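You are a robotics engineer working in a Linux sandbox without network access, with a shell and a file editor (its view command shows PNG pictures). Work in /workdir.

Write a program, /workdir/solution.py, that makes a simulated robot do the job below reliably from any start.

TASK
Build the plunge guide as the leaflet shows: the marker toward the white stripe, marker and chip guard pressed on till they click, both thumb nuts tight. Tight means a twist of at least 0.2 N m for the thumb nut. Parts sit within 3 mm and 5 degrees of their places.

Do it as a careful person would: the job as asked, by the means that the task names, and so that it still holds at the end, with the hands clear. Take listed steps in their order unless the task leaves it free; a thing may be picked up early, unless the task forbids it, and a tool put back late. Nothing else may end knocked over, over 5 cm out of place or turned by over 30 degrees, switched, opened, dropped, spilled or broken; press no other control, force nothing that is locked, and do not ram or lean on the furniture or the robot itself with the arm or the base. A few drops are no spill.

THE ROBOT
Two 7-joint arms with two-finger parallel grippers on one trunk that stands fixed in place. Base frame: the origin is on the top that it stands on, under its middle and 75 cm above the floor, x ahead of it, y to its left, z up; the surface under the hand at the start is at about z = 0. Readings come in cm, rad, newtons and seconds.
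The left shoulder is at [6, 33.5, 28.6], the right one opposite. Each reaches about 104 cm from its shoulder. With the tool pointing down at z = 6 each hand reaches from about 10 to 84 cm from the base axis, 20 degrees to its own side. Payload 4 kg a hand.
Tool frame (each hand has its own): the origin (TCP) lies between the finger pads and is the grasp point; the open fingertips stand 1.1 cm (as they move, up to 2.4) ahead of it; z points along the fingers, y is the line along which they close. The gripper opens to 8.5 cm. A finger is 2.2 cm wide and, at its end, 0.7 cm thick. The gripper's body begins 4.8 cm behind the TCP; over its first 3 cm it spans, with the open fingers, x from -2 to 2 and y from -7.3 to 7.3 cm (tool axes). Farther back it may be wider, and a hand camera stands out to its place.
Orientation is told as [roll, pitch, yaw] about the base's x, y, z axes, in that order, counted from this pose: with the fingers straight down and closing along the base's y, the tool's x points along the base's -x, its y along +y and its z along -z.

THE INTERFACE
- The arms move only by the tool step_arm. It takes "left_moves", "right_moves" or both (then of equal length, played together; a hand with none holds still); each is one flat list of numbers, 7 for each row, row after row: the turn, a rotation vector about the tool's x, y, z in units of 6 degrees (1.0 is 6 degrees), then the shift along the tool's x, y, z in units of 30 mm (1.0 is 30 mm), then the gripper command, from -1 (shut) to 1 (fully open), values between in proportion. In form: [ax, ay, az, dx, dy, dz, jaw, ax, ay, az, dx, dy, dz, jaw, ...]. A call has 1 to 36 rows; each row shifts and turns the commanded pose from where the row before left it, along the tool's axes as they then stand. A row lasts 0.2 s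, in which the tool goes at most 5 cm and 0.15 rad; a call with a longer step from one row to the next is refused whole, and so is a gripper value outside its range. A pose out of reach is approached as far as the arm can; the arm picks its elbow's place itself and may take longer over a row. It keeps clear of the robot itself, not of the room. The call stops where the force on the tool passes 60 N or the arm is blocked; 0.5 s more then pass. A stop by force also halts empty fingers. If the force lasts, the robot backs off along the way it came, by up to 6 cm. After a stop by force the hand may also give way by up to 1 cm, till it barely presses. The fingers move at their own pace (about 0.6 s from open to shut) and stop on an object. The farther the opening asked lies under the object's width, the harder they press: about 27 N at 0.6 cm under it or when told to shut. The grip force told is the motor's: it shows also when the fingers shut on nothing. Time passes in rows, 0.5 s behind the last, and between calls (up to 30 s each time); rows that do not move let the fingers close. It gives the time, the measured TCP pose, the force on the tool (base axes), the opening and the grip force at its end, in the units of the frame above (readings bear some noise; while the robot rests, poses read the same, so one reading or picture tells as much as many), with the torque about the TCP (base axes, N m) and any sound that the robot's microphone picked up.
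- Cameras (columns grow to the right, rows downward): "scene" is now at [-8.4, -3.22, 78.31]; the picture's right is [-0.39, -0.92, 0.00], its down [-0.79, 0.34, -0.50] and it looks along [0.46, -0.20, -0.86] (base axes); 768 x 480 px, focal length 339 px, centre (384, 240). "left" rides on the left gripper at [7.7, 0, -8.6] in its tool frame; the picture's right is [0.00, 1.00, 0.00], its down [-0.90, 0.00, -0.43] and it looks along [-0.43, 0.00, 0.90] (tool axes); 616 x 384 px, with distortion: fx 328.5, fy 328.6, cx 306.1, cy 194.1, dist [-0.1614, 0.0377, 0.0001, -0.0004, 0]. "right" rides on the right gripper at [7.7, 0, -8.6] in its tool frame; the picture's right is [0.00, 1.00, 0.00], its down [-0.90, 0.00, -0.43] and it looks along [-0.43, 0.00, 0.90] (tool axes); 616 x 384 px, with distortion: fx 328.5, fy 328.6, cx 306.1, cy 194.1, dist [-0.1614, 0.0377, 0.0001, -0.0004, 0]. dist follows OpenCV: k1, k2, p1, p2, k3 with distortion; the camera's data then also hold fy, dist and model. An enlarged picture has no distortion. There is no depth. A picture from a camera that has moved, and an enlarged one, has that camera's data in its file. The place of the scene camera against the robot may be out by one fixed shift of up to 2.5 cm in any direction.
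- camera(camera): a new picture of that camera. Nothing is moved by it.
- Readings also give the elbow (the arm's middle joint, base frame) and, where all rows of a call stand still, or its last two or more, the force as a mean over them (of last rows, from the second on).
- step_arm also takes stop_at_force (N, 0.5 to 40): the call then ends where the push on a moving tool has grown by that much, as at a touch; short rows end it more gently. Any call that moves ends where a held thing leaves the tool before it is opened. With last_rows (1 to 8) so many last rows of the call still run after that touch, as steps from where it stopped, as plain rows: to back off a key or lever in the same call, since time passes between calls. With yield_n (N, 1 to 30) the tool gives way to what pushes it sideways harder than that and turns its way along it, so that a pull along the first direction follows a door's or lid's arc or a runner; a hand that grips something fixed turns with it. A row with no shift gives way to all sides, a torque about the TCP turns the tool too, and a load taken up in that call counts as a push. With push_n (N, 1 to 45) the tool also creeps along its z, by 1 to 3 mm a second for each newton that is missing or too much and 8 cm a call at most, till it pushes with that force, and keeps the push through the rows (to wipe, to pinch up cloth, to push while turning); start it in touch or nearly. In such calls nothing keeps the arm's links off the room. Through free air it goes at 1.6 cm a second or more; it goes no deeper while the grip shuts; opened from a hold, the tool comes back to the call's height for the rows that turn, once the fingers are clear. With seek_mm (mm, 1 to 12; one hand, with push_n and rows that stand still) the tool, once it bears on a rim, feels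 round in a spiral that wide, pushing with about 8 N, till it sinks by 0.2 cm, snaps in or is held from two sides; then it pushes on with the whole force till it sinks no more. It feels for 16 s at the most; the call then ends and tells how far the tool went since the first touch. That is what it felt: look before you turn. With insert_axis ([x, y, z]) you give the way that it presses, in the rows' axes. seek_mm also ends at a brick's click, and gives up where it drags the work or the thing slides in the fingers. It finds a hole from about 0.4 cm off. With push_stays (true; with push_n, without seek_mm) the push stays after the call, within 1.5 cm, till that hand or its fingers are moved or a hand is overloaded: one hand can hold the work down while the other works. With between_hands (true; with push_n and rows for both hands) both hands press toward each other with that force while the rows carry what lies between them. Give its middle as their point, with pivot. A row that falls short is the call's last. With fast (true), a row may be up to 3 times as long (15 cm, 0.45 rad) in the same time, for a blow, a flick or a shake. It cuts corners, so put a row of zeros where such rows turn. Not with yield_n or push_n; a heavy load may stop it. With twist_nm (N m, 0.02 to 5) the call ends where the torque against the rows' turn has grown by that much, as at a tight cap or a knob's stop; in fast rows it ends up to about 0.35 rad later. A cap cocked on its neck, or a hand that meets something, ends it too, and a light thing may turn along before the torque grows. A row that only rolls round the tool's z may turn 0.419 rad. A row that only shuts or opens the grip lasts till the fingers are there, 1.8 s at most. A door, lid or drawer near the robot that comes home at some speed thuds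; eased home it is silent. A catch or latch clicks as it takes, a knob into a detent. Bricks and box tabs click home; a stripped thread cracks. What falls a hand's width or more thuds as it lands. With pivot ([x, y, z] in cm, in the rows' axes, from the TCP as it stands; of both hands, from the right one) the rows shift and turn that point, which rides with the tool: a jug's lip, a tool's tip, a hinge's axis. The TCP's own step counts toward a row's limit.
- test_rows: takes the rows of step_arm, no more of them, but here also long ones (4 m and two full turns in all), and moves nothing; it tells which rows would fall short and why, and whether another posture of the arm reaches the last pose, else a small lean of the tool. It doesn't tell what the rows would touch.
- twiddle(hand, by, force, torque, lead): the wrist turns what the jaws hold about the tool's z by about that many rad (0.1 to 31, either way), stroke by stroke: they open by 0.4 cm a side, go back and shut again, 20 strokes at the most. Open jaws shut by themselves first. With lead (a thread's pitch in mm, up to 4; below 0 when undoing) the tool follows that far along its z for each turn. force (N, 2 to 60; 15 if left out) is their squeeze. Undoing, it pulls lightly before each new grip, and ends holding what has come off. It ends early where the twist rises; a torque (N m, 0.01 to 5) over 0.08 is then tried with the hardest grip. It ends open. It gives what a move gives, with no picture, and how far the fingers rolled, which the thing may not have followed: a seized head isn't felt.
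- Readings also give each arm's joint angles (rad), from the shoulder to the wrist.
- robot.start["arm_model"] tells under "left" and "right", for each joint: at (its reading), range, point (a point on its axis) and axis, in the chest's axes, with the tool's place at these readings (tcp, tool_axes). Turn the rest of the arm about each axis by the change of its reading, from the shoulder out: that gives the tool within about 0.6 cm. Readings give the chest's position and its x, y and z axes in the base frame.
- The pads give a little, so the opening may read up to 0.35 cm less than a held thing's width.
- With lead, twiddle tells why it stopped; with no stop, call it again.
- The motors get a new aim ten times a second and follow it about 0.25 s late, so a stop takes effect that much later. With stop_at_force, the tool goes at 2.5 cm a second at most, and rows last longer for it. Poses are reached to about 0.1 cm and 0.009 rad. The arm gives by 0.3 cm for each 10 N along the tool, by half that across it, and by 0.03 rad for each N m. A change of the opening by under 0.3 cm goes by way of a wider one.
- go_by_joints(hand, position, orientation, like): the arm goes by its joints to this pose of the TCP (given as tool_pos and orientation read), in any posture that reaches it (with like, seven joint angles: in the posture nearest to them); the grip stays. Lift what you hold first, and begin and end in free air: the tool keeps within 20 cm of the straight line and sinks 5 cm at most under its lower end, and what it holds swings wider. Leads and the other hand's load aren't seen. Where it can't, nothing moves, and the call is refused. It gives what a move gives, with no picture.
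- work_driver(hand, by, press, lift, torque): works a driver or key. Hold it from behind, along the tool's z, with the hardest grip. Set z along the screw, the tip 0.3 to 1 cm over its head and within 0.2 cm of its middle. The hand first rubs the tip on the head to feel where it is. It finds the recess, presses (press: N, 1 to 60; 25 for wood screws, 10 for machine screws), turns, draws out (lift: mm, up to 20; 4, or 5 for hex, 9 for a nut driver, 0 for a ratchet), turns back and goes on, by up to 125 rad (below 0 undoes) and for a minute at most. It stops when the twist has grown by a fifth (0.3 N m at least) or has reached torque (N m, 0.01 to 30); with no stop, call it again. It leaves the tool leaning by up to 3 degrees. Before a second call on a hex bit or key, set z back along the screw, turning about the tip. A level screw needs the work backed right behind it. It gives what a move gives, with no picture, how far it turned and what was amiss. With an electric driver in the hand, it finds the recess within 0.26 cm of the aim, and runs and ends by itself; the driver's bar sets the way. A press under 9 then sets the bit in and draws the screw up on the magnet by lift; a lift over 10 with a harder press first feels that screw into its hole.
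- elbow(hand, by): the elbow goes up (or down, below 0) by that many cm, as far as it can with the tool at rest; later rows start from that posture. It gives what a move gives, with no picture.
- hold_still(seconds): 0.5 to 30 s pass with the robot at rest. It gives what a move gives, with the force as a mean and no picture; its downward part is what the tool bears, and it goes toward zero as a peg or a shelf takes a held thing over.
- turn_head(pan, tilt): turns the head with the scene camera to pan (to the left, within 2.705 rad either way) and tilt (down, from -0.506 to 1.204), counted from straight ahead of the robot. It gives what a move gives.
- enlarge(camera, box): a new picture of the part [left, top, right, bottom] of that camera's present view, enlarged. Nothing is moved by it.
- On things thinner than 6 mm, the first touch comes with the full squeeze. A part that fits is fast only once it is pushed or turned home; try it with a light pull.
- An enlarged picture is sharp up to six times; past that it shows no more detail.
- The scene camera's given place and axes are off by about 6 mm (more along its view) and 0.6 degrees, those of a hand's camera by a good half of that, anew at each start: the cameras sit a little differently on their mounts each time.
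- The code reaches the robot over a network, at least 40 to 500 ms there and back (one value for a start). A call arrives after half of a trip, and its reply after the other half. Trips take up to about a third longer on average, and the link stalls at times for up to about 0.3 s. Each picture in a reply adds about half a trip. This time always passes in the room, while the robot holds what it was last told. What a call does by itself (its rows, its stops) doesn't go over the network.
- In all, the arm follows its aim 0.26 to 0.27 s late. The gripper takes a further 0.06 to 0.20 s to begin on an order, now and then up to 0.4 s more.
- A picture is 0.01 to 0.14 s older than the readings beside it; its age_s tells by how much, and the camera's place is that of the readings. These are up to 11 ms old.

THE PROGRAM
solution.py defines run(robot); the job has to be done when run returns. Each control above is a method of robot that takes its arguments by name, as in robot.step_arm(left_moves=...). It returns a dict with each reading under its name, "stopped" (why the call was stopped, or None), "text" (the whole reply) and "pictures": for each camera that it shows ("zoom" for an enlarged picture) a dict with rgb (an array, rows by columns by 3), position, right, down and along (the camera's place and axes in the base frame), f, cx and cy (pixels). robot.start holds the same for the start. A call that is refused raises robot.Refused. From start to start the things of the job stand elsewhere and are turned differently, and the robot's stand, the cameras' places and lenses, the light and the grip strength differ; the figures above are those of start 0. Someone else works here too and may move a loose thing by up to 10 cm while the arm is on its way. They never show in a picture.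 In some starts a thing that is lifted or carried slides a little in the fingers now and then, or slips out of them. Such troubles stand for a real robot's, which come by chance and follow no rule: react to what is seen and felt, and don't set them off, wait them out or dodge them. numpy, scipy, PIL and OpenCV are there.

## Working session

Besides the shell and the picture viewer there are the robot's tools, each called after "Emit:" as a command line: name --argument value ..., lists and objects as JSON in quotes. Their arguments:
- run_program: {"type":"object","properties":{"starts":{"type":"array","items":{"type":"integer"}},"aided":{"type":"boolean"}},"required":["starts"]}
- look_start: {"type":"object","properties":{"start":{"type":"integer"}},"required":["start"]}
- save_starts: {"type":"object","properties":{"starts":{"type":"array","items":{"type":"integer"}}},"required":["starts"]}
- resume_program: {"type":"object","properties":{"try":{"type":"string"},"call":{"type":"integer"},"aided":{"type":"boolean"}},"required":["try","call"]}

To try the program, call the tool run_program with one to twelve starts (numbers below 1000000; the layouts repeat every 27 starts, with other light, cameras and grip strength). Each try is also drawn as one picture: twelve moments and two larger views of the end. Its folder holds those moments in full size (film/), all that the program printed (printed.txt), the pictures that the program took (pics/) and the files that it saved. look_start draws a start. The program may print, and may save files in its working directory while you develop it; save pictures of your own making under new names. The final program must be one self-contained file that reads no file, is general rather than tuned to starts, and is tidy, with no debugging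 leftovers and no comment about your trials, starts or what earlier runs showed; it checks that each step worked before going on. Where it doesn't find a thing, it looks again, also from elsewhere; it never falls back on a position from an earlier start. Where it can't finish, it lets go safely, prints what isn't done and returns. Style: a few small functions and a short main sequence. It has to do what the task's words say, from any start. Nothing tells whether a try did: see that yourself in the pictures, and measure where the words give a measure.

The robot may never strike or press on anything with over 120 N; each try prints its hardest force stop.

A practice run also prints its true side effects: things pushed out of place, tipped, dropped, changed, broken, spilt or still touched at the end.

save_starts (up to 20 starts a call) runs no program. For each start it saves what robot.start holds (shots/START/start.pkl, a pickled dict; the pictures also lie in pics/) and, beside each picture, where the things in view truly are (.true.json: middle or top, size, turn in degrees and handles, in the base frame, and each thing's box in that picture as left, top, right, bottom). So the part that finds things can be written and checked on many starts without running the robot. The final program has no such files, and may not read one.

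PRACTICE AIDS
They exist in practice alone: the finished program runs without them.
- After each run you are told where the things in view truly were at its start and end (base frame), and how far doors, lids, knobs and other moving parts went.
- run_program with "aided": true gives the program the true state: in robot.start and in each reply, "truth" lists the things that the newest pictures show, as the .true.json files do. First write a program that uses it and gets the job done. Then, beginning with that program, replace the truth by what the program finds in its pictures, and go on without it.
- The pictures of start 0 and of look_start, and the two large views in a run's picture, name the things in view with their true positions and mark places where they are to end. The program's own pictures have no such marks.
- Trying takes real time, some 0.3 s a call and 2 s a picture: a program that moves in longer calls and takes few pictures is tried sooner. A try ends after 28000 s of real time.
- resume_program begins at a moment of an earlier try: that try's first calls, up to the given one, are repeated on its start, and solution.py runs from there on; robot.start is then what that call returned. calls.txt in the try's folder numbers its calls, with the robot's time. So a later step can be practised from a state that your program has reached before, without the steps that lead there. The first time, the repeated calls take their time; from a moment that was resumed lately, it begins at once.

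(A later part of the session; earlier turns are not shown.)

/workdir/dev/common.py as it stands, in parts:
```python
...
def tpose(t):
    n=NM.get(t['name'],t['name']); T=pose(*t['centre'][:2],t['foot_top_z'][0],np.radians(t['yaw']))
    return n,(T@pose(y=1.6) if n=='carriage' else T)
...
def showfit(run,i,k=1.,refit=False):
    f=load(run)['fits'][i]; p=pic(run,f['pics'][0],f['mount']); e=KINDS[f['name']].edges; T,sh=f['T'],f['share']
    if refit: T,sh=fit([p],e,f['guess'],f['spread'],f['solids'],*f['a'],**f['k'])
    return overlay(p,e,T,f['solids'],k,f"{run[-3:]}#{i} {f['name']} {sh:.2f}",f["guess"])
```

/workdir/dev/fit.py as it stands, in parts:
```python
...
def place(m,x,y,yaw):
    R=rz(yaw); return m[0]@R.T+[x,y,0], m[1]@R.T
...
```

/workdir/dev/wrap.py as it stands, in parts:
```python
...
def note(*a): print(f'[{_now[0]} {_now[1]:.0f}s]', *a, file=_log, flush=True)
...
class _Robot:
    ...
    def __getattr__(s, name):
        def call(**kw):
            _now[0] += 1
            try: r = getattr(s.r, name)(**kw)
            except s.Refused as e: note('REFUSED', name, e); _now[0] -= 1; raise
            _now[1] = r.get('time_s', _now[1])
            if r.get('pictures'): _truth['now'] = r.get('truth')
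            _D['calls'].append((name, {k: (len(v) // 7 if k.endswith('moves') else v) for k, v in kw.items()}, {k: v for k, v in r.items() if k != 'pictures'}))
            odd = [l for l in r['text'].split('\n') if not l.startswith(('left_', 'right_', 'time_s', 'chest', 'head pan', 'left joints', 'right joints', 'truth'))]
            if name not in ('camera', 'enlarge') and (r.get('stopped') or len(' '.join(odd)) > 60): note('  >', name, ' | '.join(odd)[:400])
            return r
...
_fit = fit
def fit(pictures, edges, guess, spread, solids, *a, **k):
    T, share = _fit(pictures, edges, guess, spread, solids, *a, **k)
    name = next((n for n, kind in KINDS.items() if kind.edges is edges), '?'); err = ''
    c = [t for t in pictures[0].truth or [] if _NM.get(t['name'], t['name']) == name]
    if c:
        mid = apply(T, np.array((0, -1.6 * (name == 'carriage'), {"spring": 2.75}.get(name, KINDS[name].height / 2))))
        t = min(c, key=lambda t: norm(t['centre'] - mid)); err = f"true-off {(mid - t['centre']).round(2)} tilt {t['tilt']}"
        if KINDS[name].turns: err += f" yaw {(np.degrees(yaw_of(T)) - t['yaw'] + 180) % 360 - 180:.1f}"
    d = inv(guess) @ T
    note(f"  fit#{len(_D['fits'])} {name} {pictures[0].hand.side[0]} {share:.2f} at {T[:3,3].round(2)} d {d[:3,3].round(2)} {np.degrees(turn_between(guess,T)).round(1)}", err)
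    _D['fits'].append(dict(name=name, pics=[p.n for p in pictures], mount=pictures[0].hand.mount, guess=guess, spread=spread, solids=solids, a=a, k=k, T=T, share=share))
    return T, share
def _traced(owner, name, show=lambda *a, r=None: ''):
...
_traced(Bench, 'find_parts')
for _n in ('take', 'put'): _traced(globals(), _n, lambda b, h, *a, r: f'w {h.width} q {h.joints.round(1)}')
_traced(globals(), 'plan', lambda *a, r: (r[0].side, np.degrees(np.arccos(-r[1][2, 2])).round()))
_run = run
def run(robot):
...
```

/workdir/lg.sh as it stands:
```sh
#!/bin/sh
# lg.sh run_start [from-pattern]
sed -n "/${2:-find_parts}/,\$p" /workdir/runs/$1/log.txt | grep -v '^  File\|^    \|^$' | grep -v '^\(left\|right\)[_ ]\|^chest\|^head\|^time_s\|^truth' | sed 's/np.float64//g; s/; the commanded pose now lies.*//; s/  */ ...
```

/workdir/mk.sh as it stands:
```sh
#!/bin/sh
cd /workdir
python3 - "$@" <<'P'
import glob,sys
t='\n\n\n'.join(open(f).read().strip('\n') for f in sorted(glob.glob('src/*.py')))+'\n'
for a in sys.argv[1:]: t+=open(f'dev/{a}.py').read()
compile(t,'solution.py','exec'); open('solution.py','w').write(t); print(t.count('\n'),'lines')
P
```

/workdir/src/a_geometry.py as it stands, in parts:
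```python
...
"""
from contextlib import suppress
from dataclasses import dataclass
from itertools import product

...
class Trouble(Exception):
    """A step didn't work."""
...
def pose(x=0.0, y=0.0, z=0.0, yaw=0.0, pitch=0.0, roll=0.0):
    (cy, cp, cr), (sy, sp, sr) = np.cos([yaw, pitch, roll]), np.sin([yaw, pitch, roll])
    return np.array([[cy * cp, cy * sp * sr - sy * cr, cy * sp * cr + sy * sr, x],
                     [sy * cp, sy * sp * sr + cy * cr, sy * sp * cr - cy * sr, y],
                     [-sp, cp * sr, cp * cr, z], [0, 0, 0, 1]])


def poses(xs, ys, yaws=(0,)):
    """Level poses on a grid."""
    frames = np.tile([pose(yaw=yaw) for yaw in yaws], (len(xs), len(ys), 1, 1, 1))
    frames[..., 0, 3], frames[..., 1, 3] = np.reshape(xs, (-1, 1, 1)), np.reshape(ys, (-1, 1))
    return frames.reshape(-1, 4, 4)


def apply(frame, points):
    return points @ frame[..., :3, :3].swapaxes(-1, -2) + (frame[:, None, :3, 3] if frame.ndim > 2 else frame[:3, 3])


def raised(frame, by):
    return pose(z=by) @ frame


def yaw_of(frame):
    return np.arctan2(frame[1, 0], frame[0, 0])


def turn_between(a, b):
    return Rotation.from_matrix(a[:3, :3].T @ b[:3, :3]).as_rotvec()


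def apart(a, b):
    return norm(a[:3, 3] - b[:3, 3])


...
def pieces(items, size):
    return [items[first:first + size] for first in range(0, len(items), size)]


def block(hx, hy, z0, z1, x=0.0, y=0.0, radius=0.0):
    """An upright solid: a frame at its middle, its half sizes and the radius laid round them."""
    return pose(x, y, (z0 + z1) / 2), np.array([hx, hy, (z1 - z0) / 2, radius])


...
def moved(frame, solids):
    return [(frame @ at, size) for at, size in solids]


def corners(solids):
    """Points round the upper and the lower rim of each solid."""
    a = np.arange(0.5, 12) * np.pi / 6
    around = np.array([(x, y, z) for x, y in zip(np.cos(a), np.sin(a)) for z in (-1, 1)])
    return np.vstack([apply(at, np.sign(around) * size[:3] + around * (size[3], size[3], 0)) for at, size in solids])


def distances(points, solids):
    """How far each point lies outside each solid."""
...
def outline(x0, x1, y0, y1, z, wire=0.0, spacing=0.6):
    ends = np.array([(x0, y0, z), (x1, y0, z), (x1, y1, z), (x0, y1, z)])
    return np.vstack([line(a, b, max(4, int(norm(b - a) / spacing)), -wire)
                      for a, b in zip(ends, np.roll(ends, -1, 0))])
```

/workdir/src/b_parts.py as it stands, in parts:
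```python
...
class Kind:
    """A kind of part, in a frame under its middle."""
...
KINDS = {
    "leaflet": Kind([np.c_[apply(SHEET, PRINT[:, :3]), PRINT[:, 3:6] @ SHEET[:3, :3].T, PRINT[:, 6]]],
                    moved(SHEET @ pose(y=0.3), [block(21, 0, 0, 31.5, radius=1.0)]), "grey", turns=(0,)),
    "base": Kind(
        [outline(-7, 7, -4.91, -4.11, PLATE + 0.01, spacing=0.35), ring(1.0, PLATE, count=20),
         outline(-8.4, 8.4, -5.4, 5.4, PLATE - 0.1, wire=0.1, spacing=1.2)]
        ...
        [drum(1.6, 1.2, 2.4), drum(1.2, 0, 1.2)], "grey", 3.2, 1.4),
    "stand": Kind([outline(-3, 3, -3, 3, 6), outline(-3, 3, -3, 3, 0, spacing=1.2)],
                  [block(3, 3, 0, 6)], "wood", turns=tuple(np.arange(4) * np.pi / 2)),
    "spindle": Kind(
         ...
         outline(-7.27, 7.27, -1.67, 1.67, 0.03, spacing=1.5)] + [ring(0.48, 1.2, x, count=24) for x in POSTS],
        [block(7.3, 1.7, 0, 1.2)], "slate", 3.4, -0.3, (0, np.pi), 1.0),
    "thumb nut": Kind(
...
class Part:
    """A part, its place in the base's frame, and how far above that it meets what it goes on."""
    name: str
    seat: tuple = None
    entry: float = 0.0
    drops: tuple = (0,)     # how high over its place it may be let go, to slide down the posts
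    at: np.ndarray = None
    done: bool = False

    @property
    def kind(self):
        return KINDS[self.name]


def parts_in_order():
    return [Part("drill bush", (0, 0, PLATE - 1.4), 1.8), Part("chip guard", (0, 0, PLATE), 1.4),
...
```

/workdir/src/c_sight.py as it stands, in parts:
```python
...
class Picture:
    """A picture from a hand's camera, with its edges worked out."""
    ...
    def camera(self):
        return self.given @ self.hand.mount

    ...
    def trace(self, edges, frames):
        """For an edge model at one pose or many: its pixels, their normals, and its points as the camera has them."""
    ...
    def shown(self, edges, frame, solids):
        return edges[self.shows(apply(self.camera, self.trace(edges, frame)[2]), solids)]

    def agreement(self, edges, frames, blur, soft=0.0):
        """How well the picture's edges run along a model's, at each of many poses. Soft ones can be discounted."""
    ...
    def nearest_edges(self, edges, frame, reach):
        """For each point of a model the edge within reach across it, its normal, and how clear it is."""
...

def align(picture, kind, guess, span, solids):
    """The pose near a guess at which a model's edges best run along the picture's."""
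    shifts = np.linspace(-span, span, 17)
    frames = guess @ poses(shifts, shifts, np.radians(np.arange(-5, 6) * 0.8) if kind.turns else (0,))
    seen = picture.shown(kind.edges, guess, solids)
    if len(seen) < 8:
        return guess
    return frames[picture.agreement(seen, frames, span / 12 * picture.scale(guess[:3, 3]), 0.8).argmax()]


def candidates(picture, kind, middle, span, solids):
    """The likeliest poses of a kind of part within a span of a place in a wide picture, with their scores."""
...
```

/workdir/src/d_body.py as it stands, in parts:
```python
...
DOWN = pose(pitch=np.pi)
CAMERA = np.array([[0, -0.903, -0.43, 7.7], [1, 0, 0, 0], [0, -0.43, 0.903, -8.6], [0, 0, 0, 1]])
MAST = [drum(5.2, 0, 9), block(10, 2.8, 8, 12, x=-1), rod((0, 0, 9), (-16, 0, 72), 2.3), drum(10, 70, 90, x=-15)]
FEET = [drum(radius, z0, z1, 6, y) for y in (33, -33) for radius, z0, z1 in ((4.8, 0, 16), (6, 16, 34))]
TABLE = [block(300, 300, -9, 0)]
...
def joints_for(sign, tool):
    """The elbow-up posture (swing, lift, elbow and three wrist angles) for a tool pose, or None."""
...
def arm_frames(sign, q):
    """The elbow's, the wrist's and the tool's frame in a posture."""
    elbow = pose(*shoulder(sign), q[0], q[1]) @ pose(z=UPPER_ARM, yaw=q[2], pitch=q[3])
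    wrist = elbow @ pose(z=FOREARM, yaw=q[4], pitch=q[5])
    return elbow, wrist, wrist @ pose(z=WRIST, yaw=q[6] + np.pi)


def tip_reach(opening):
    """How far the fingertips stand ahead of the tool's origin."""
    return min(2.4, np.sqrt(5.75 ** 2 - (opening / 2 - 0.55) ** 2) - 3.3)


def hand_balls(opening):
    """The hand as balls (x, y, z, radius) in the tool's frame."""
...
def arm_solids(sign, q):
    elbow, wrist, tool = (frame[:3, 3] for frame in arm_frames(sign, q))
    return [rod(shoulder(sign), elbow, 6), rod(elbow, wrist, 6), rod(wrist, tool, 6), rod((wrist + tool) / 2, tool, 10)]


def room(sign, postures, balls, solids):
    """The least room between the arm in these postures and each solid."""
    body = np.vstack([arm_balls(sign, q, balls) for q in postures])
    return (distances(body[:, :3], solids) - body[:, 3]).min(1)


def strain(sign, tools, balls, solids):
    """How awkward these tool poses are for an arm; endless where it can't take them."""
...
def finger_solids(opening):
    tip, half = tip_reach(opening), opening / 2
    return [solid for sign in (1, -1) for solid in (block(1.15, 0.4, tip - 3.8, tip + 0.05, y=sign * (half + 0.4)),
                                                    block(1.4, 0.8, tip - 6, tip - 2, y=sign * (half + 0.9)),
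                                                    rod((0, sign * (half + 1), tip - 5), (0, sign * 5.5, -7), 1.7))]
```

```bash
cd /workdir && python3 - <<'E'
exec(open('/workdir/dev/common.py').read())
D=load('010_start12')
for c in D['calls']:
    if 'snap' in c[2]['text']: print({k:v for k,v in c[2].items() if not k.startswith(('left_','right_','chest','text','truth'))})
E
python3 - <<'E'
s=open('/workdir/src/a_geometry.py').read()
s=s.replace("from contextlib import suppress\n","from contextlib import suppress\nfrom copy import copy\n")
open('/workdir/src/a_geometry.py','w').write(s)
s=open('/workdir/src/b_parts.py').read()
s=s.replace('''    done: bool = False

    @property
    def kind(self):
        return KINDS[self.name]
''','''    done: bool = False

    def __post_init__(self):
        self.kind = copy(KINDS[self.name])

    def solids(self, at=None):
        return moved(self.at if at is None else at, self.kind.solids)
''')
s=s.replace('''Kind([outline(-3, 3, -3, 3, 6), outline(-3, 3, -3, 3, 0, spacing=1.2)],
                  [block(3, 3, 0, 6)]''','''Kind([outline(-2.76, 2.76, -2.76, 2.76, 5.8, wire=0.2), outline(-2.93, 2.93, -2.93, 2.93, 0.1, spacing=1.2)],
                  [block(2.97, 2.97, 0, 6)]''')
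s=s.replace('3.4, -0.3, (0, np.pi), 1.0)','3.4, 0.15, (0, np.pi), 1.0)')
open('/workdir/src/b_parts.py','w').write(s)
s=open('/workdir/src/c_sight.py').read()
s=s.replace('''def align(picture, kind, guess, span, solids):
    """The pose near a guess at which a model's edges best run along the picture's."""
    shifts = np.linspace(-span, span, 17)
    frames = guess @ poses(shifts, shifts, np.radians(np.arange(-5, 6) * 0.8) if kind.turns else (0,))
    seen = picture.shown(kind.edges, guess, solids)
    if len(seen) < 8:
        return guess
    return frames[picture.agreement(seen, frames, span / 12 * picture.scale(guess[:3, 3]), 0.8).argmax()]
''','''def align(picture, edges, guess, frames, blur, solids):
    """Of many poses round a guess, the one at which a model's edges best run along the picture's."""
    seen = picture.shown(edges, guess, solids)
    if len(seen) < 8:
        return guess
    return frames[picture.agreement(seen, frames, blur * picture.scale(guess[:3, 3]), 0.8).argmax()]


def locate(picture, thing, guess, span, solids, spread=None):
    """Fits a thing that stands within a span of a guess."""
    edges, turns = thing.kind.edges, bool(thing.kind.turns)
    shifts, yaws = np.linspace(-span, span, 17), np.radians(np.arange(-5, 6) * 0.8) if turns else (0,)
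    frames = guess @ poses(shifts, shifts, yaws)
    guess = align(picture, edges, guess, frames, span / 12, solids + thing.solids(guess))
    spread = spread or (0.4, 0.4, 0, 0.05 * turns, 0, 0)
    return fit(picture, edges, guess, spread, solids + thing.solids(guess), about=thing.kind.height / 2)
''')
i=s.index('def fit('); j=s.index('def align(')
s=s[:i]+'''def fit(picture, edges, guess, spread, solids, reach=0.2, about=0.0):
    """Moves a model from a guess onto a picture's edges; gives its pose and the share of its edges that was met.

    The spread tells how far x, y, z, yaw, pitch and roll may be out; the model turns about the height given.
    """
    seen, scale = picture.shown(edges, guess, solids), picture.scale(apply(guess, edges[:, :3].mean(0)))
    if len(seen) < 9:
        return guess, 0.0

    def placed(values):
        return guess @ pose(z=about) @ pose(*values * spread) @ pose(z=-about)

    def misses(values):
        return ((picture.trace(seen, placed(values))[0] - found) * normals).sum(1) / scale

    values, blur = np.zeros(6), np.hypot(0.018, 0.4 / scale)
    for reach in np.geomspace(reach, 0.05, 5):
        found, normals, clear = picture.nearest_edges(seen, placed(values), max(reach * scale, 1.5))
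        for _ in range(3):
            miss = misses(values)
            slopes = np.array([misses(values + step) - miss for step in np.eye(6) * 1e-3]) / 1e-3
            weighted = slopes * clear / (blur ** 2 + (miss * 0.05 / reach) ** 2) * 20 / len(miss)
            values -= np.linalg.solve(weighted @ slopes.T + np.eye(6), weighted @ miss + values)
    return placed(values), np.sum(clear * (np.abs(misses(values)) < 2.2 * blur)) / max(len(seen), 0.3 * len(edges))


'''+s[j:]
open('/workdir/src/c_sight.py','w').write(s)
E
cat > src/e_hand.py <<'E'
# ---------------------------------------------------------------- moving a hand

class Hand:
    """One arm with its gripper and its camera."""

    def __init__(self, robot, side, sign):
        self.robot, self.side, self.sign = robot, side, sign
        self.mirror = np.array([-sign, 1, sign, 1, sign, 1, sign])
        self.mount = pose()                 # how the camera truly sits against its given place
        self.load, self.held = None, None   # the part in the fingers, and its pose in the tool's frame
        self.jaw, self.clicked = 1.0, False
        self.read(robot.start)
        self.view = Picture(robot.start["pictures"][side], self)

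    def read(self, reply):
        reading = {key.split("_", 1)[1]: value for key, value in reply.items() if key.startswith(self.side + "_")}
        self.at = pose(*reading["tool_pos"], *reading["orientation"][::-1]) @ DOWN
        self.joints, self.width = self.mirror * reading["joint angles"], reading["grip_width"]
        self.clicked |= any(line.startswith("heard") and ("snap" in line or "click" in line)
                            for line in reply["text"].splitlines())
        if self.load:
            self.load.at = self.at @ self.held
        return reply

    def check(self, reply):
        if self.load and self.width < self.load.kind.width - 0.5:
            part, self.load = self.load, None
            part.at = None
            raise Trouble(f"the {part.name} slipped out")
        if reply["stopped"]:
            raise Trouble(f"the {self.side} arm {reply['stopped']}")

    def play(self, rows, **options):
        for some in pieces(rows, 36):
            moves = [float(value) for row in some for value in (*row, self.jaw)]
            reply = self.read(self.robot.step_arm(**{self.side + "_moves": moves}, **options))
            if reply["stopped"]:
                break
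        return reply

    def rows(self, path, step):
        """The rows that take the tool along straight lines through these poses."""
        rows = []
        for start, end in zip([self.at, *path], path):
            turn, shift = turn_between(start, end), (end - start)[:3, 3] @ start[:3, :3]
            count = int(max(norm(shift) / step, norm(turn) / 0.145)) + 1
            for done in np.arange(count) / count:
                along = Rotation.from_rotvec(-turn * done).apply(shift)
                rows.append([*np.degrees(turn) / 6 / count, *along / 3 / count])
        return rows

    def move(self, *path, step=4.0):
        self.check(self.play(self.rows(path, step)))

    def feel(self, goal, force, step=0.25):
        """Moves slowly toward a pose; tells whether it got there without meeting this force."""
        reply = self.play(self.rows([goal], step), stop_at_force=force)
        self.check({"stopped": None})
        return not reply["stopped"]

    def press(self, force, rows=5, **options):
        self.play([[0] * 6] * rows, push_n=force, insert_axis=(-self.at[2, :3]).tolist(), **options)
        self.check({"stopped": None})

    def open(self, width):
        self.load, self.jaw = None, float(np.clip(width / 4.25 - 1, -1, 1))
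        self.play([[0] * 6])

    def balls(self):
        load = corners(self.load.solids(self.held)) if self.load else ()
        return np.vstack([hand_balls(self.width), *((*point, 0.3) for point in load)])

    def imagine(self, tool):
        """A stand-in for the wide picture that the camera would give with the tool at this pose."""
        view = copy(self.view)
        view.given, view.fingers = tool @ CAMERA, moved(tool, finger_solids(self.width))
        return view

    def look(self):
        return Picture(self.robot.camera(camera=self.side)["pictures"][self.side], self)

    def look_at(self, solids, margin=0.6):
        """A picture enlarged on these solids."""
        points = corners([(at, size + (0, 0, margin / 2, margin)) for at, size in solids])
        pixels, whole = self.imagine(self.at).pixels(points), self.view.size
        size = whole * np.clip((np.ptp(pixels, axis=0) / whole).max(), 1 / 6, 1)
        corner = np.clip((pixels.min(0) + pixels.max(0) - size) / 2, 0, whole - size)
        box = [int(value) for value in (*corner, *(corner + size))]
        return Picture(self.robot.enlarge(camera=self.side, box=box)["pictures"]["zoom"], self)

    def travel(self, goal, solids):
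        """Goes up as far as needed, across, and down to a pose."""
        balls, ways = self.balls(), []
        for height in np.arange(min(self.at[2, 3], goal[2, 3]), 56, 3):
            start, end = (raised(frame, max(height - frame[2, 3], 0)) for frame in (self.at, goal))
            first, last = joints_for(self.sign, start), joints_for(self.sign, end)
            if last is not None:
                first = self.joints if first is None or abs(first[6] - self.joints[6]) > 2 else first
                postures = np.linspace(first, last, 25)
                ways.append((room(self.sign, postures, balls, solids).min(), start, end, postures))
                if ways[-1][0] > 2.5:
                    break
        gap, start, end, postures = max(ways, key=lambda way: way[0], default=(0,) * 4)
        if gap < 0.3:
            raise Trouble(f"the {self.side} arm has no free way")
        if apart(self.at, start) > 0.1:
            self.move(start)
        if np.ptp(postures, axis=0).max() < 0.4 and apart(start, end) < 16:
            return self.move(end, goal, step=3.0)
        try:
            self.swing(end, postures[-1])
        except self.robot.Refused:
            self.move(*(arm_frames(self.sign, q)[2] for q in postures[2::2]))
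        if apart(end, goal) > 0.1:
            self.move(goal)

    def swing(self, goal, posture):
        angles = Rotation.from_matrix((goal @ DOWN)[:3, :3]).as_euler("xyz")
        self.check(self.read(self.robot.go_by_joints(
            hand=self.side, position=goal[:3, 3].tolist(), orientation=angles.tolist(), like=(self.mirror * posture).tolist())))
E
cat > src/f_bench.py <<'E'
# ---------------------------------------------------------------- finding things

SURE, FAIR = 0.72, 0.55     # shares of a model's edges that a picture must show
VIEWS = ((9, 22), (3, 33), (14, 17), (-2, 20), (12, 36))


class Bench:
    """The two hands and all that is known of the things on the table."""

    def __init__(self, robot):
        self.hands = [Hand(robot, "left", 1), Hand(robot, "right", -1)]
        self.base, self.leaflet, self.stand = Part("base"), Part("leaflet"), Part("stand")
        self.parts = parts_in_order()
        self.spindle = next(part for part in self.parts if part.name == "spindle")

    def solids(self, *but):
        things = [self.base, self.leaflet, self.stand, *self.parts]
        return MAST + FEET + [solid for thing in things if thing.at is not None and thing not in but
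                              for solid in thing.solids()]

    def other(self, hand):
        return self.hands[hand is self.hands[0]]

    def obstacles(self, hand, *but, parked=False):
        other = self.other(hand)
        posture = joints_for(other.sign, self.parking(other)) if parked else other.joints
        return TABLE + self.solids(hand.load, *but) + arm_solids(other.sign, posture)

    def go(self, hand, goal):
        hand.travel(goal, self.obstacles(hand))

    def parking(self, hand):
        """High up at the hand's own side, but not far past the things on the table."""
        aside = 33 if self.base.at is None else np.clip(hand.sign * self.base.at[1, 3] + 40, 33, 50)
        return pose(40, hand.sign * aside, 50, np.pi) @ DOWN

    def park(self, hand):
        if apart(hand.at, self.parking(hand)) > 2:
            self.go(hand, self.parking(hand))

    def face(self, hand, thing, near):
        """Takes a hand to a pose close to another, from which its camera sees much of a thing."""
        solids, balls, edges = self.obstacles(hand), hand.balls(), thing.kind.edges[::2]

        def cost(view):
            hiding = self.solids(hand.load) + (hand.load.solids(view @ hand.held) if hand.load else [])
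            seen = len(hand.imagine(view).shown(edges, thing.at, hiding)) / len(edges)
            return strain(hand.sign, [view], balls, solids) + 0.04 * apart(view, near) - 5 * seen

        shifts = pose(yaw=yaw_of(near)) @ poses((-16, -8, 0, 8, 16), (-9, 0, 9))
        self.go(hand, min((pose(*shift[:3, 3]) @ near for shift in shifts), key=cost))

    def examine(self, hand, thing, guess, span=0.6, spread=None):
        """Fits a thing that stands near a guess in an enlarged picture."""
        return locate(hand.look_at(thing.solids(guess), span + 0.3), thing, guess, span, self.solids(thing), spread)

    def confirm(self, hand, thing, guess, span=0.6):
        """Makes a thing's place exact, or forgets it if the thing isn't there."""
        frame, share = self.examine(hand, thing, guess, span)
        thing.at = frame if share > FAIR else None
        if thing.at is None:
            raise Trouble(f"the {thing.name} isn't where it was")

    def search(self, thing, pictures, middle, span):
        """Looks for a thing in wide pictures of hands that still stand where they took them."""
        others = self.solids(thing)
        found = sorted(((score, frame, picture.hand) for picture in pictures
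                        for score, frame in candidates(picture, thing.kind, middle, span, others)),
                       key=lambda candidate: -candidate[0])
        best = FAIR
        for score, guess, hand in found[:4]:
            if best > SURE or score < 0.5 * found[0][0]:
                break
            frame, share = self.examine(hand, thing, guess)
            if share > best and distances(apply(frame, thing.kind.body), others).min() > 0:
                thing.at, best = frame, share
        return best > FAIR

    def overlook(self, middle):
        """Takes both hands to one place after another, and yields their wide pictures."""
        for ahead, aside in VIEWS:
            goals = [pose(max(middle[0] + ahead, 24), middle[1] + hand.sign * aside, 42, np.pi, 0.2) @ DOWN
                     for hand in self.hands]
            pictures = []
            for hand, goal in sorted(zip(self.hands, goals), key=lambda pair: pair[0].sign * (pair[0].at - pair[1])[1, 3]):
                with suppress(Trouble):
                    self.go(hand, goal)
                    pictures.append(hand.look())
            yield pictures

    def find_base(self):
        for pictures in self.overlook((22, 0)):
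            if self.search(self.base, pictures, (20, 0), 45):
                return pictures
        raise Trouble("the base wasn't found")

    def find_leaflet(self, pictures):
        x, y = self.base.at[:2, 3]
        frames = poses(np.arange(x + 12, x + 45, 0.8), np.arange(y - 26, y + 26, 0.8), np.radians(np.arange(-124, -55, 3)))
        for stride, blur, keep in ((5, 3.0, 1500), (1, 2.0, 1)):
            scores = sum(picture.agreement(self.leaflet.kind.edges[::stride], frames, blur) for picture in pictures)
            frames = frames[np.argsort(scores)[-keep:]]
        self.leaflet.at = frames[0]

    def find_parts(self):
        """Looks for every part whose place isn't known."""
        if self.spindle.at is None and not self.spindle.done:
            self.stand.at = None
        wanted = [self.stand] + [part for part in self.parts if not part.done and part is not self.spindle]
        wanted = sorted((part for part in wanted if part.at is None),
                        key=lambda part: (part.kind.colour == "grey", -part.kind.width))
        for pictures in self.overlook(self.base.at[:2, 3]) if wanted else ():
            for part in wanted:
                if part.at is None and self.search(part, pictures, self.base.at[:2, 3], 52) and part is self.stand:
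                    self.spindle.at = raised(part.at, self.spindle.kind.lies)
            if all(part.at is not None for part in wanted):
                return

    def calibrate(self, hand):
        """Finds how a hand's camera sits on its mount, from three views of the base."""
        balls, solids, points = hand.balls(), self.obstacles(hand), self.base.kind.edges[::9, :3]
        views = [(tilt, self.base.at @ pose(z=9, yaw=yaw) @ DOWN @ pose(pitch=tilt) @ pose(z=-21))
                 for tilt in (0, 0.25, -0.25, 0.5, -0.5) for yaw in np.arange(18) * np.pi / 9]
        views = [(strain(hand.sign, [view], balls, solids) + abs(tilt), view) for tilt, view in views]
        views = [(cost, joints_for(hand.sign, view)[6], view) for cost, view in views if cost < np.inf]
        hand.mount, seen = pose(), []
        for wrist in (-1.5, 0, 1.5) if views else ():
            self.go(hand, min(views, key=lambda view: view[0] + (view[1] - wrist) ** 2)[2])
            frame, share = self.examine(hand, self.base, self.base.at, 1.2, (0.5, 0.5, 0.4, 0.03, 0.01, 0.01))
            if share > FAIR:
                seen.append((hand.at @ CAMERA, inv(hand.at @ CAMERA) @ frame))
        if len(seen) < 2:
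            raise Trouble(f"the {hand.side} camera didn't get to see the base")

        def misses(values):
            truly = apply(self.base.at @ pose(*values[6:8], yaw=values[8]), points)
            off = [apply(given @ pose(*values[:6]) @ local, points) - truly for given, local in seen]
            return np.r_[np.ravel(off) / 0.05, values[:3] / 0.4, values[3:6] / 0.006]

        values = least_squares(misses, np.zeros(9)).x
        hand.mount, self.base.at = pose(*values[:6]), self.base.at @ pose(*values[6:8], yaw=values[8])
        self.park(hand)

    def survey(self):
        for hand in self.hands:
            hand.move(raised(hand.at, max(44 - hand.at[2, 3], 0)))
        for hand in sorted(self.hands, key=lambda hand: -abs(hand.at[1, 3])):
            self.park(hand)
        self.find_leaflet(self.find_base())
        for hand in self.hands:
            self.calibrate(hand)
E
cat > src/g_steps.py <<'E'
# ---------------------------------------------------------------- choosing a hold

TILTS = (0, 0.17, -0.17, 0.35, -0.35, 0.52, -0.52, 0.7, -0.7)
TAKING, LEAVING = 1.6, 0.9      # how much wider than a part the fingers open


def grasp(kind, side, tilt):
    """The tool's pose in a part's frame."""
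    height = kind.tips + 0.9 * np.cos(tilt) + 1.1 * abs(np.sin(tilt))
    return pose(z=height, yaw=side) @ DOWN @ pose(pitch=tilt) @ pose(z=0.9 - tip_reach(kind.width))


def best_turn(bench, hand, part, frame, hold, opening, heights):
    """Of the turns in which a part looks the same at a place, the easiest for a hand, and its strain."""
    solids, balls = bench.obstacles(hand, part, parked=True), hand_balls(part.kind.width + opening)
    frames = [frame @ pose(yaw=turn) for turn in part.kind.turns or np.arange(24) * np.pi / 12]
    costs = [strain(hand.sign, [raised(frame @ hold, height) for height in heights], balls, solids) for frame in frames]
    return min(costs), frames[np.argmin(costs)]


def best_take(bench, hand, part, hold):
    return best_turn(bench, hand, part, part.at, hold, TAKING, (0, 4, 9))


def best_put(bench, hand, part, hold):
    seat = bench.base.at @ pose(*part.seat)
    options = [(*best_turn(bench, hand, part, seat, hold, LEAVING, (drop, drop + 4, part.entry + 4)), drop)
               for drop in part.drops]
    return min(options, key=lambda option: option[0] + option[2])


def plan(bench, part):
    """The hand and the hold with which a part is best taken and put in place."""
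    best = (np.inf, None, None)
    for tilt in TILTS:
        for hand, side in product(bench.hands, (0, np.pi) if part.kind.turns else (0,)):
            hold, cost = grasp(part.kind, side, tilt), 8 * abs(tilt)
            if cost < best[0]:
                cost += best_take(bench, hand, part, hold)[0]
            if cost < best[0]:
                cost += best_put(bench, hand, part, hold)[0]
            if cost < best[0]:
                best = (cost, hand, hold)
    if best[1] is None:
        raise Trouble(f"no hand can take the {part.name} to its place")
    return best[1:]


# ---------------------------------------------------------------- handling a part

def take(bench, hand, part, hold):
    kind, frame = part.kind, best_take(bench, hand, part, hold)[1]
    hand.open(kind.width + TAKING)
    bench.go(hand, raised(frame @ hold, 8))
    bench.confirm(hand, part, frame)
    grip = part.at @ hold
    hand.move(raised(grip, kind.height - kind.tips + 1))
    if not hand.feel(grip, 6, step=0.5):
        part.at = None
        raise Trouble(f"the fingers met something by the {part.name}")
    hand.move(grip)
    hand.open(0)
    if abs(hand.width - kind.width) > 0.3:
        part.at = None
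        raise Trouble(f"the fingers missed the {part.name}")
    part.at = bench.examine(hand, part, part.at, 0.3)[0]
    hand.load, hand.held = part, inv(hand.at) @ part.at
    hand.move(raised(hand.at, 8), step=2)


def review_hold(hand):
    """Sees whether the load has slid or tipped in the fingers."""
    part, kind = hand.load, hand.load.kind
    picture, pivot = hand.look_at(part.solids(), 1.0), pose(z=kind.tips + 0.9)
    slides = np.array([pose(x, 0, z, pitch=pitch) for x in np.linspace(-0.5, 0.5, 11)
                       for z in np.linspace(-0.9, 0.5, 15) for pitch in np.linspace(-0.2, 0.2, 11)])
    slid = align(picture, kind.edges, part.at, part.at @ pivot @ slides @ inv(pivot), 0.05, part.solids())
    same, slid = (fit(picture, kind.edges, guess, (0.2, 0.05, 0.2, 0.005, 0.05, 0.005), part.solids(guess), about=pivot[2, 3])
                  for guess in (part.at, slid))
    frame, share = slid if slid[1] > same[1] + 0.05 else same
    if share > FAIR and norm(apply(frame, kind.body) - apply(part.at, kind.body), axis=1).max() > 0.1:
        part.at, hand.held = frame, inv(hand.at) @ frame


def bring(bench, hand):
    """Brings the load to just over its way in. Gives its place and how high over that it is to be let go."""
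    part = hand.load
    _, seat, drop = best_put(bench, hand, part, inv(hand.held))
    above, within = raised(seat, part.entry + 3) @ inv(hand.held), inv(bench.base.at) @ seat
    bench.face(hand, bench.base, raised(above, max(26 - above[2, 3], 0)))
    bench.confirm(hand, bench.base, bench.base.at, 0.4)
    seat = bench.base.at @ within
    bench.go(hand, raised(seat, part.entry + 3) @ inv(hand.held))
    review_hold(hand)
    for height in (1.2, 0.5):
        hand.move(raised(seat, part.entry + height) @ inv(hand.held), step=1)
    return seat, drop


def lower(hand, seat, drop):
    """Lowers the load to a height over its place, feeling for the way in if it catches."""
    part = hand.load
    for height, step in ((part.entry - 3, 0.25), (drop + 0.6, 0.5), (drop - 0.15, 0.2)):
        if height >= drop + 0.6 or step == 0.2:
            if not hand.feel(raised(seat, height) @ inv(hand.held), 10, step):
                break
    if (part.at - seat)[2, 3] > drop + 0.3:
        hand.press(12, seek_mm=3)
    return (part.at - seat)[2, 3] < drop + 0.3


def click_on(hand, seat):
    hand.clicked = False
    hand.feel(raised(seat, -0.2) @ inv(hand.held), 10, 0.2)
    for force in (8, 14, 20):
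        if not hand.clicked:
            hand.press(force)
    return hand.clicked


def screw_on(hand, seat):
    hand.feel(raised(seat, 0.3) @ inv(hand.held), 3, 0.15)
    held, hand.load = hand.held, None
    for _ in range(4):
        reply = hand.read(hand.robot.twiddle(hand=hand.side, by=31, lead=1.25, torque=0.3))
        if reply["stopped"] or ((hand.at @ held) - seat)[2, 3] < 0.1:
            break
    return True


def put(bench, hand):
    part = hand.load
    for _ in range(3):
        seat, drop = bring(bench, hand)
        if (screw_on(hand, seat) if part.name == "thumb nut" else click_on(hand, seat)
                if part.name in ("chip guard", "marker") else lower(hand, seat, drop)):
            break
        hand.move(raised(seat, part.entry + 3) @ inv(hand.held), step=1)
    else:
        raise Trouble(f"the {part.name} doesn't go in")
    hand.open(part.kind.width + LEAVING)
    part.at = seat
    hand.move(raised(hand.at, 3), step=1)
    hand.move(raised(hand.at, max(5, 22 - hand.at[2, 3])))
    bench.face(hand, part, hand.at)
    frame, share = fit(hand.look_at(part.solids()), part.kind.edges, seat, (0.03, 0.03, 0.4, 0, 0, 0), bench.solids(), 0.4)
    bench.base.kind.solids = bench.base.kind.solids + part.solids(inv(bench.base.at) @ seat)
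    part.at, part.done = None, True


def install(bench, part):
    for _ in range(3):
        try:
            if bench.base.at is None:
                bench.find_base()
            bench.find_parts()
            if part.at is None:
                raise Trouble(f"the {part.name} wasn't found")
            hand, hold = plan(bench, part)
            bench.park(bench.other(hand))
            take(bench, hand, part, hold)
            return put(bench, hand)
        except Trouble as trouble:
            print(trouble)
            if any(hand.load for hand in bench.hands):
                raise
            for hand in bench.hands:
                if hand.at[2, 3] < 20:
                    hand.open(max(hand.width, part.kind.width) + 1)
                    hand.move(raised(hand.at, 10), step=2)
    raise Trouble(f"the {part.name} isn't in place")


def run(robot):
    bench = Bench(robot)
    bench.survey()
    for part in bench.parts:
        install(bench, part)
    for hand in bench.hands:
        bench.park(hand)
E
python3 - <<'E'
s=open('/workdir/dev/wrap.py').read()
s=s.replace("def fit(pictures, edges","def fit(picture, edges").replace("T, share = _fit(pictures, edges","pictures = [picture]; T, share = _fit(picture, edges")
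s=s.replace("""for _n in ('take', 'put'): _traced(globals(), _n, lambda b, h, *a, r: f'w {h.width} q {h.joints.round(1)}')""","""for _n in ('take', 'put'): _traced(globals(), _n, lambda b, h, *a, r: f'w {h.width} q {h.joints.round(1)}')
for _n in ('lower', 'click_on', 'screw_on'): _traced(globals(), _n, lambda h, seat, *a, r: f'{r} off {(h.at @ h.held - seat)[:3, 3].round(2)} {a}')
_traced(Hand, 'press', lambda h, f, *a, r: f'{f} z {h.at[2, 3]:.2f}')""")
s=s.replace("if name not in ('camera', 'enlarge') and (r.get('stopped') or len(' '.join(odd)) > 60): note('  >', name, ' | '.join(odd)[:400])","if name not in ('camera', 'enlarge') and (r.get('stopped') or odd): note('  >', name, ' | '.join(odd).replace('the force on the tool changed by as much as was asked', 'F')[:400])")
open('/workdir/dev/wrap.py','w').write(s)
for f in ('common','refine'):
    s=open(f'/workdir/dev/{f}.py').read(); open(f'/workdir/dev/{f}.py','w').write(s.replace('fit([p],','fit(p,'))
E
cat > dev/plans.py <<'E'
exec(open('/workdir/dev/common.py').read())
import json
class R_:
    def __init__(s,n): s.start=pickle.load(open(f'/workdir/shots/{n}/start.pkl','rb'))
def layout(n):
    d={}
    for c in('scene','left','right'):
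        for t in json.load(open(f'/workdir/shots/{n}/pics/000_{c}.true.json'))['things']: d[(t['name'],tuple(np.round(t['centre'])))]=t
    for r in glob.glob('/workdir/runs/*/log.pkl'):
        k=os.path.basename(os.path.dirname(r))
        if k[:3]=='008' and int(k.split('start')[1])%27==n:
            for l in load(k):
                for t in l['truth'] or []: d[(t['name'],tuple(np.round(t['centre'])))]=t
    return [tpose(t) for t in d.values()]
def bench_of(n):
    b=Bench(R_(n)); L=layout(n)
    for th in [b.base,b.leaflet,b.stand,*b.parts]:
        for i,(nm,T) in enumerate(L):
            if nm==th.name and (nm!='base' or 1): th.at=T; L.pop(i); break
    return b
if __name__=='__main__':
  for n in map(int,sys.argv[1:]):
    b=bench_of(n); out=[]
    for p in b.parts:
        if p.at is None: out.append(p.name[:4]+':?')
        else:
            try: h,hold=plan(b,p)[:2]; out.append(f"{p.name[:4]}:{h.side[0]}{np.degrees(np.arccos(-hold[2,2])):.0f}({best_take(b,h,p,hold)[0]:.1f},{best_put(b,h,p,hold)[0]:.1f})")
            except Trouble: out.append(p.name[:4]+':NONE')
        b.base.kind.solids=b.base.kind.solids+p.solids(pose(*p.seat)); p.at=None
    print(n,b.base.at[:2,3],*out)
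E
ls shots; ./mk.sh wrap; time python3 dev/plans.py 0 1 2 3 4 5 6 7 8 9 10 11
```

```text
{'stopped': "stopped in row 7 (right hand): the force on the tool changed by as much as was asked; the commanded pose now lies on the row's line, as far along as the tool got", 'time_s': 146.4, "right joints allow a turn about the tool's z of": [3.491, -4.538], 'head pan, tilt': [0.049, 1.159], 'heard': 'snap', 'stopped in row 7 (right hand)': "the force on the tool changed by as much as was asked; the commanded pose now lies on the row's line, as far along as the tool got"}
0
1
10
11
12
13
14
15
16
2
3
4
5
6
7
8
9
1009 lines
0 [27.4 -0.9] dril:r0(0.0,2.4) chip:r0(0.0,1.2) spri:l0(0.0,1.3) spri:r0(0.0,1.3) carr:l0(0.0,0.0) mark:l20(0.1,0.7) bear:r0(0.0,2.1) spin:l0(0.0,0.0) brid:l0(0.1,0.0) thum:r0(1.0,1.0) thum:l0(1.0,0.9)
1 [21.8  0.5] dril:r0(0.0,2.4) chip:r0(0.0,1.2) spri:r0(0.0,1.3) spri:r0(0.0,1.3) carr:l0(0.0,0.0) mark:l30(0.1,0.8) bear:r10(0.1,2.7) spin:l0(0.7,0.0) brid:l10(0.1,0.0) thum:l0(1.0,0.9) thum:l0(1.0,0.9)
2 [23.5 -1.7] dril:r0(0.0,2.4) chip:r0(0.0,1.2) spri:r0(0.0,1.3) spri:r0(0.0,1.3) carr:l0(0.0,0.0) mark:l0(0.2,0.5) bear:r20(0.2,2.7) spin:l0(0.4,0.0) brid:l10(0.1,0.0) thum:l0(1.0,0.9) thum:l0(1.0,0.9)
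3 [23.4  8.2] dril:r0(0.0,2.4) chip:r0(0.0,1.2) spri:r0(0.0,1.3) spri:r0(0.0,1.3) carr:l0(0.0,0.2) mark:l20(0.2,1.3) bear:r20(0.0,2.7) spin:l0(0.0,0.0) brid:l0(0.1,0.0) thum:r0(1.0,0.9) thum:r0(1.0,0.9)
4 [20.9 19.7] dril:l40(0.5,1.1) chip:l40(0.0,2.7) spri:r0(0.0,1.3) spri:r10(0.0,0.9) carr:r0(0.0,0.0) mark:r30(0.8,0.5) bear:l40(0.0,2.3) spin:l0(0.0,0.7) brid:l0(0.1,0.7) thum:r0(1.0,0.9) thum:r0(1.0,0.9)
5 [26.5 18.1] dril:r40(0.0,1.1) chip:r40(0.1,2.9) spri:r0(0.0,1.3) spri:r10(0.0,0.9) carr:r0(0.1,0.0) mark:r0(0.3,0.5) bear:l10(0.8,2.8) spin:l0(0.0,0.3) brid:l0(0.1,0.3) thum:r0(1.0,0.9) thum:r0(1.0,0.9)
6 [26.  19.8] dril:r40(0.0,1.1) chip:l40(0.0,2.7) spri:r10(0.0,0.9) spri:r10(0.0,0.9) carr:r0(0.0,0.0) mark:r20(1.0,0.6) bear:l20(0.6,2.7) spin:l0(0.0,0.4) brid:r0(0.4,0.0) thum:l10(1.0,1.1) thum:r0(1.0,0.9)
7 [ 23.1 -10.8] dril:l0(1.4,2.4) chip:l0(0.5,1.2) spri:r0(0.0,1.3) spri:l0(0.4,1.3) carr:l10(0.2,0.0) mark:r0(0.9,1.0) bear:r0(0.0,2.4) spin:l0(0.0,0.0) brid:r0(0.2,0.1) thum:l0(1.0,0.9) thum:l0(1.0,0.9)
8 [25.6  2.3] dril:r0(0.0,2.4) chip:r0(0.0,1.2) spri:r0(0.0,1.3) spri:r0(0.0,1.3) carr:l0(0.0,0.0) mark:l0(0.2,0.5) bear:r10(0.1,2.7) spin:l0(0.4,0.0) brid:l0(0.4,0.0) thum:l0(1.0,0.9) thum:l0(1.1,0.9)
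9 [20.  19.5] dril:r40(0.1,1.1) chip:r40(0.1,2.7) spri:r0(0.0,1.4) spri:r10(0.0,0.9) carr:l30(0.7,0.4) mark:r0(0.9,0.5) bear:l10(0.6,3.3) spin:l0(0.1,0.7) brid:l0(0.1,0.7) thum:r0(1.0,1.2) thum:r0(1.0,0.9)
10 [24.5  7.8] dril:r0(0.0,2.4) chip:r0(0.0,1.2) spri:r0(0.0,1.3) spri:r0(0.1,1.3) carr:l0(0.0,0.1) mark:l0(0.2,0.8) bear:r10(0.2,2.7) spin:l0(0.5,0.0) brid:l0(0.1,0.0) thum:r0(1.0,0.9) thum:l0(1.0,0.9)
11 [  7.4 -17.6] dril:l0(0.0,2.4) chip:l0(1.1,1.2) spri:NONE spri:l20(0.0,0.8) carr:NONE mark:r20(0.1,2.1) bear:l0(1.0,2.1) spin:r10(0.0,0.7) brid:r40(0.7,0.0) thum:l0(1.0,0.9) thum:l20(0.9,1.1)
real	0m48.119s
user	0m46.050s
sys	0m0.414s
```

Emit:
run_program --starts '[12,2]' --aided true

```text
start 12: the program ran to its end; ended at 915 s after 344 calls; force stops 0; side effects: none; picture: runs/011_start12/film.png
truly, at the start (base frame, cm): plunge guide base middle [25.1, 3.2, 8.6], turned -100.0 degrees; drill bush middle [14.8, 14.1, 1.4], turned -100.0 degrees; green spring middle [30.9, 18.1, 2.8], turned -88.0 degrees; green spring middle [26.8, 16.0, 2.8], turned 5.0 degrees; guide carriage middle [10.5, -13.9, 1.5], turned -66.0 degrees; flanged bearing middle [22.9, 33.3, 1.2], turned -129.0 degrees; drill spindle middle [36.3, 33.1, 7.8], turned -75.0 degrees; guide bridge middle [24.6, -29.1, 1.6], turned -26.0 degrees; chip guard middle [22.9, 25.0, 1.7], turned -99.0 degrees; tracking marker middle [19.5, -39.7, 1.7], turned -82.0 degrees; thumb nut middle [31.8, -10.5, 0.9], turned -59.0 degrees; thumb nut middle [32.2, -18.7, 0.9], turned -81.0 degrees; leaflet middle [53.0, -4.5, 13.3], turned -73.0 degrees; spindle stand middle [36.3, 33.0, 3.0], turned -75.0 degrees; bridge rest middle [24.6, -29.1, 0.5], turned -28.0 degrees
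truly, at the end (base frame, cm): plunge guide base middle [25.1, 3.3, 8.6], turned -100.0 degrees; drill bush middle [25.1, 3.3, 1.8], turned -145.0 degrees; green spring middle [24.1, -2.2, 4.6], turned -81.0 degrees; green spring middle [26.1, 8.7, 4.6], turned 18.0 degrees; guide carriage middle [23.5, 3.6, 8.8], turned -100.0 degrees; flanged bearing middle [25.1, 3.3, 10.3], turned -175.0 degrees; drill spindle middle [25.1, 3.3, 9.7], turned -145.0 degrees; guide bridge middle [25.1, 3.3, 15.6], turned -100.0 degrees; chip guard middle [25.1, 3.3, 3.5], turned -138.0 degrees; tracking marker middle [21.2, 4.0, 10.2], turned -16.0 degrees; thumb nut middle [24.2, -2.1, 17.1], turned -116.0 degrees; thumb nut middle [26.1, 8.7, 17.1], turned -89.0 degrees
the fingers missed the marker

start 2: the program ran to its end; ended at 180 s after 113 calls; force stops 1, the hardest at 77 N; side effects: guide base is still touched; guide guard is still touched; picture: runs/011_start2/film.png
truly, at the start (base frame, cm): plunge guide base middle [23.5, -1.7, 8.6], turned -97.0 degrees; drill bush middle [21.4, 14.2, 1.4], turned -82.0 degrees; green spring middle [27.3, 14.9, 2.8], turned -83.0 degrees; green spring middle [29.9, 19.4, 2.8], turned -10.0 degrees; guide carriage middle [19.0, -21.0, 1.5], turned -80.0 degrees; flanged bearing middle [11.6, 26.1, 1.2], turned -118.0 degrees; drill spindle middle [30.5, 27.4, 7.8], turned -110.0 degrees; guide bridge middle [19.7, -34.2, 1.6], turned 12.0 degrees; chip guard middle [9.8, 11.5, 1.7], turned -90.0 degrees; tracking marker middle [27.7, -28.4, 1.7], turned -94.0 degrees; thumb nut middle [30.4, -16.4, 0.9], turned -101.0 degrees; thumb nut middle [31.9, -22.2, 0.9], turned -105.0 degrees; leaflet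 middle [52.5, 0.8, 13.3], turned -72.0 degrees; spindle stand middle [30.5, 27.3, 3.0], turned -110.0 degrees; bridge rest middle [19.7, -34.2, 0.5], turned 10.0 degrees
truly, at the end (base frame, cm): plunge guide base middle [23.5, -1.7, 8.6], turned -97.0 degrees; drill bush middle [23.5, -1.7, 1.8], turned -90.0 degrees; green spring middle [27.3, 14.9, 2.8], turned -83.0 degrees; green spring middle [29.9, 19.4, 2.8], turned -10.0 degrees; guide carriage middle [19.0, -21.0, 1.5], turned -80.0 degrees; flanged bearing middle [11.6, 26.1, 1.2], turned -118.0 degrees; drill spindle middle [30.5, 27.4, 7.8], turned -110.0 degrees; guide bridge middle [19.7, -34.2, 1.6], turned 12.0 degrees; chip guard middle [23.7, -1.7, 7.8], turned -98.0 degrees; tracking marker middle [27.7, -28.4, 1.7], turned -94.0 degrees; thumb nut middle [30.4, -16.4, 0.9], turned -101.0 degrees; thumb nut middle [31.9, -22.2, 0.9], turned -105.0 degrees; leaflet middle [52.5, 0.8, 13.3], turned -72.0 degrees; spindle stand middle [30.5, 27.3, 3.0], turned -110.0 degrees; bridge rest middle [19.7, -34.2, 0.5], turned 10.0 degrees
the right arm stopped in row 2 (right hand): the force on the tool passed its limit at 77 N (the readings are from after the stop); the commanded pose is now the measured one
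^^
  File "solution.py", line 525, in check
    raise Trouble(f"the {self.side} arm {reply['stopped']}")
<run_path>.Trouble: the right arm stopped in row 2 (right hand): the force on the tool passed its limit at 77 N (the readings are from after the stop); the commanded pose is now the measured one
```

```bash
cd /workdir && ./lg.sh 011_start12 "put right drill" 200 | grep -v "plan\|find_parts" | cut -d' ' -f1,3- | tail -n +12; echo; ./lg.sh 011_start2 "plan chip" 220
```

```text
[72 122s] plan chip guard done ('right', (0.0)) cpu 0.1
[77 128s] fit#30 chip guard r 0.61 at [ 9.93 11.33 0. ] d [-0.04 -0.01 0. ] [0. 0. 0.] true-off [ 0.13 -0.17 0. ] tilt 0
[82 134s] fit#31 chip guard r 0.69 at [10.12 11.43 0. ] d [0.02 0. 0. ] [0. 0. 0.] true-off [ 0.22 -0.07 0. ] tilt 0
[83 136s] take right chip guard done w 4.93 q [ 1.5 0.5 0. 1.8 -0. 0.8 -0.1] cpu 0.5
[85 139s] fit#32 base r 0.68 at [23.46 -1.85 0. ] d [0.02 0.02 0. ] [0. 0. 0.7] true-off [-0.04 -0.15 0. ] tilt 0 yaw -0.2
[87 142s] fit#33 chip guard r 0.71 at [23.51 -1.93 6.04] d [-0.06 -0.01 -0.19] [ 0.2 2.1 -0. ] true-off [ 0.05 -0.26 -0.16] tilt 0
[87 142s] fit#34 chip guard r 0.99 at [23.23 -2.03 5.74] d [-0.18 -0.1 0.21] [ 0.1 0.9 -0. ] true-off [-0.19 -0.34 -0.46] tilt 0
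[91 148s] press right done 8 z 5.71 cpu 0.0
[92 150s] press right done 14 z 5.62 cpu 0.0
[93 151s] press right done 20 z 5.43 cpu 0.0
[93 151s] click_on right done False off [ 0.25 0.26 -0.2 ] () cpu 0.0
[97 156s] fit#35 base r 0.70 at [23.53 -1.52 0. ] d [-0.03 -0.02 0. ] [0. 0. 0.8] true-off [0.03 0.18 0. ] tilt 0 yaw -0.2
[99 159s] fit#36 chip guard r 0.83 at [23.6 -1.62 6.09] d [ 0.24 0.02 -0.02] [-0. -4.2 -0. ] true-off [-0.31 -0.44 -0.61] tilt 9
[99 159s] fit#37 chip guard r 0.95 at [23.58 -1.62 6.18] d [-0.08 0.02 0.06] [ 0.1 1.1 -0. ] true-off [-0.23 -0.37 -0.53] tilt 9
[103 166s] press right done 8 z 5.64 cpu 0.0
[104 167s] press right done 14 z 5.64 cpu 0.0
[105 169s] press right done 20 z 5.65 cpu 0.0
[105 169s] click_on right done False off [-0.14 0.05 0.08] () cpu 0.0
[109 175s] fit#38 base r 0.73 at [23.49 -1.91 0. ] d [-0. 0.01 0. ] [ 0. 0. -0.8] true-off [-0.01 -0.21 0. ] tilt 0 yaw -0.2
[111 178s] fit#39 chip guard r 0.77 at [23.67 -1.55 6.3 ] d [ 0.02 -0. 0.02] [ 0. -0.4 0. ] true-off [ 0.06 -0.35 -0.5 ] tilt 1
[111 178s] fit#40 chip guard r 0.77 at [23.67 -1.55 6.3 ] d [ 0.02 -0. 0.02] [ 0. -0.4 0. ] true-off [ 0.06 -0.35 -0.5 ] tilt 1
[113 180s] > step_arm stops so far: 1, the hardest at 77 N | stopped in row 2 (right hand): the force on the tool passed its limit at 77 N (the readings are from after the stop); the commanded pose is now the measured on
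[113 180s] put right TROUBLE the right arm stopped in row 2 (right hand): the force on the tool passed its limit at 77 N (the readings are from after the stop); the commanded pose is now the measured one
[113 180s] Traceback (most recent call last):
<run_path>.Trouble: the right arm stopped in row 2 (right hand): the force on the tool passed its limit at 77 N (the readings are from after the stop); the commanded pose is now the measured one
[113 180s] END real 246 cpu 21
```

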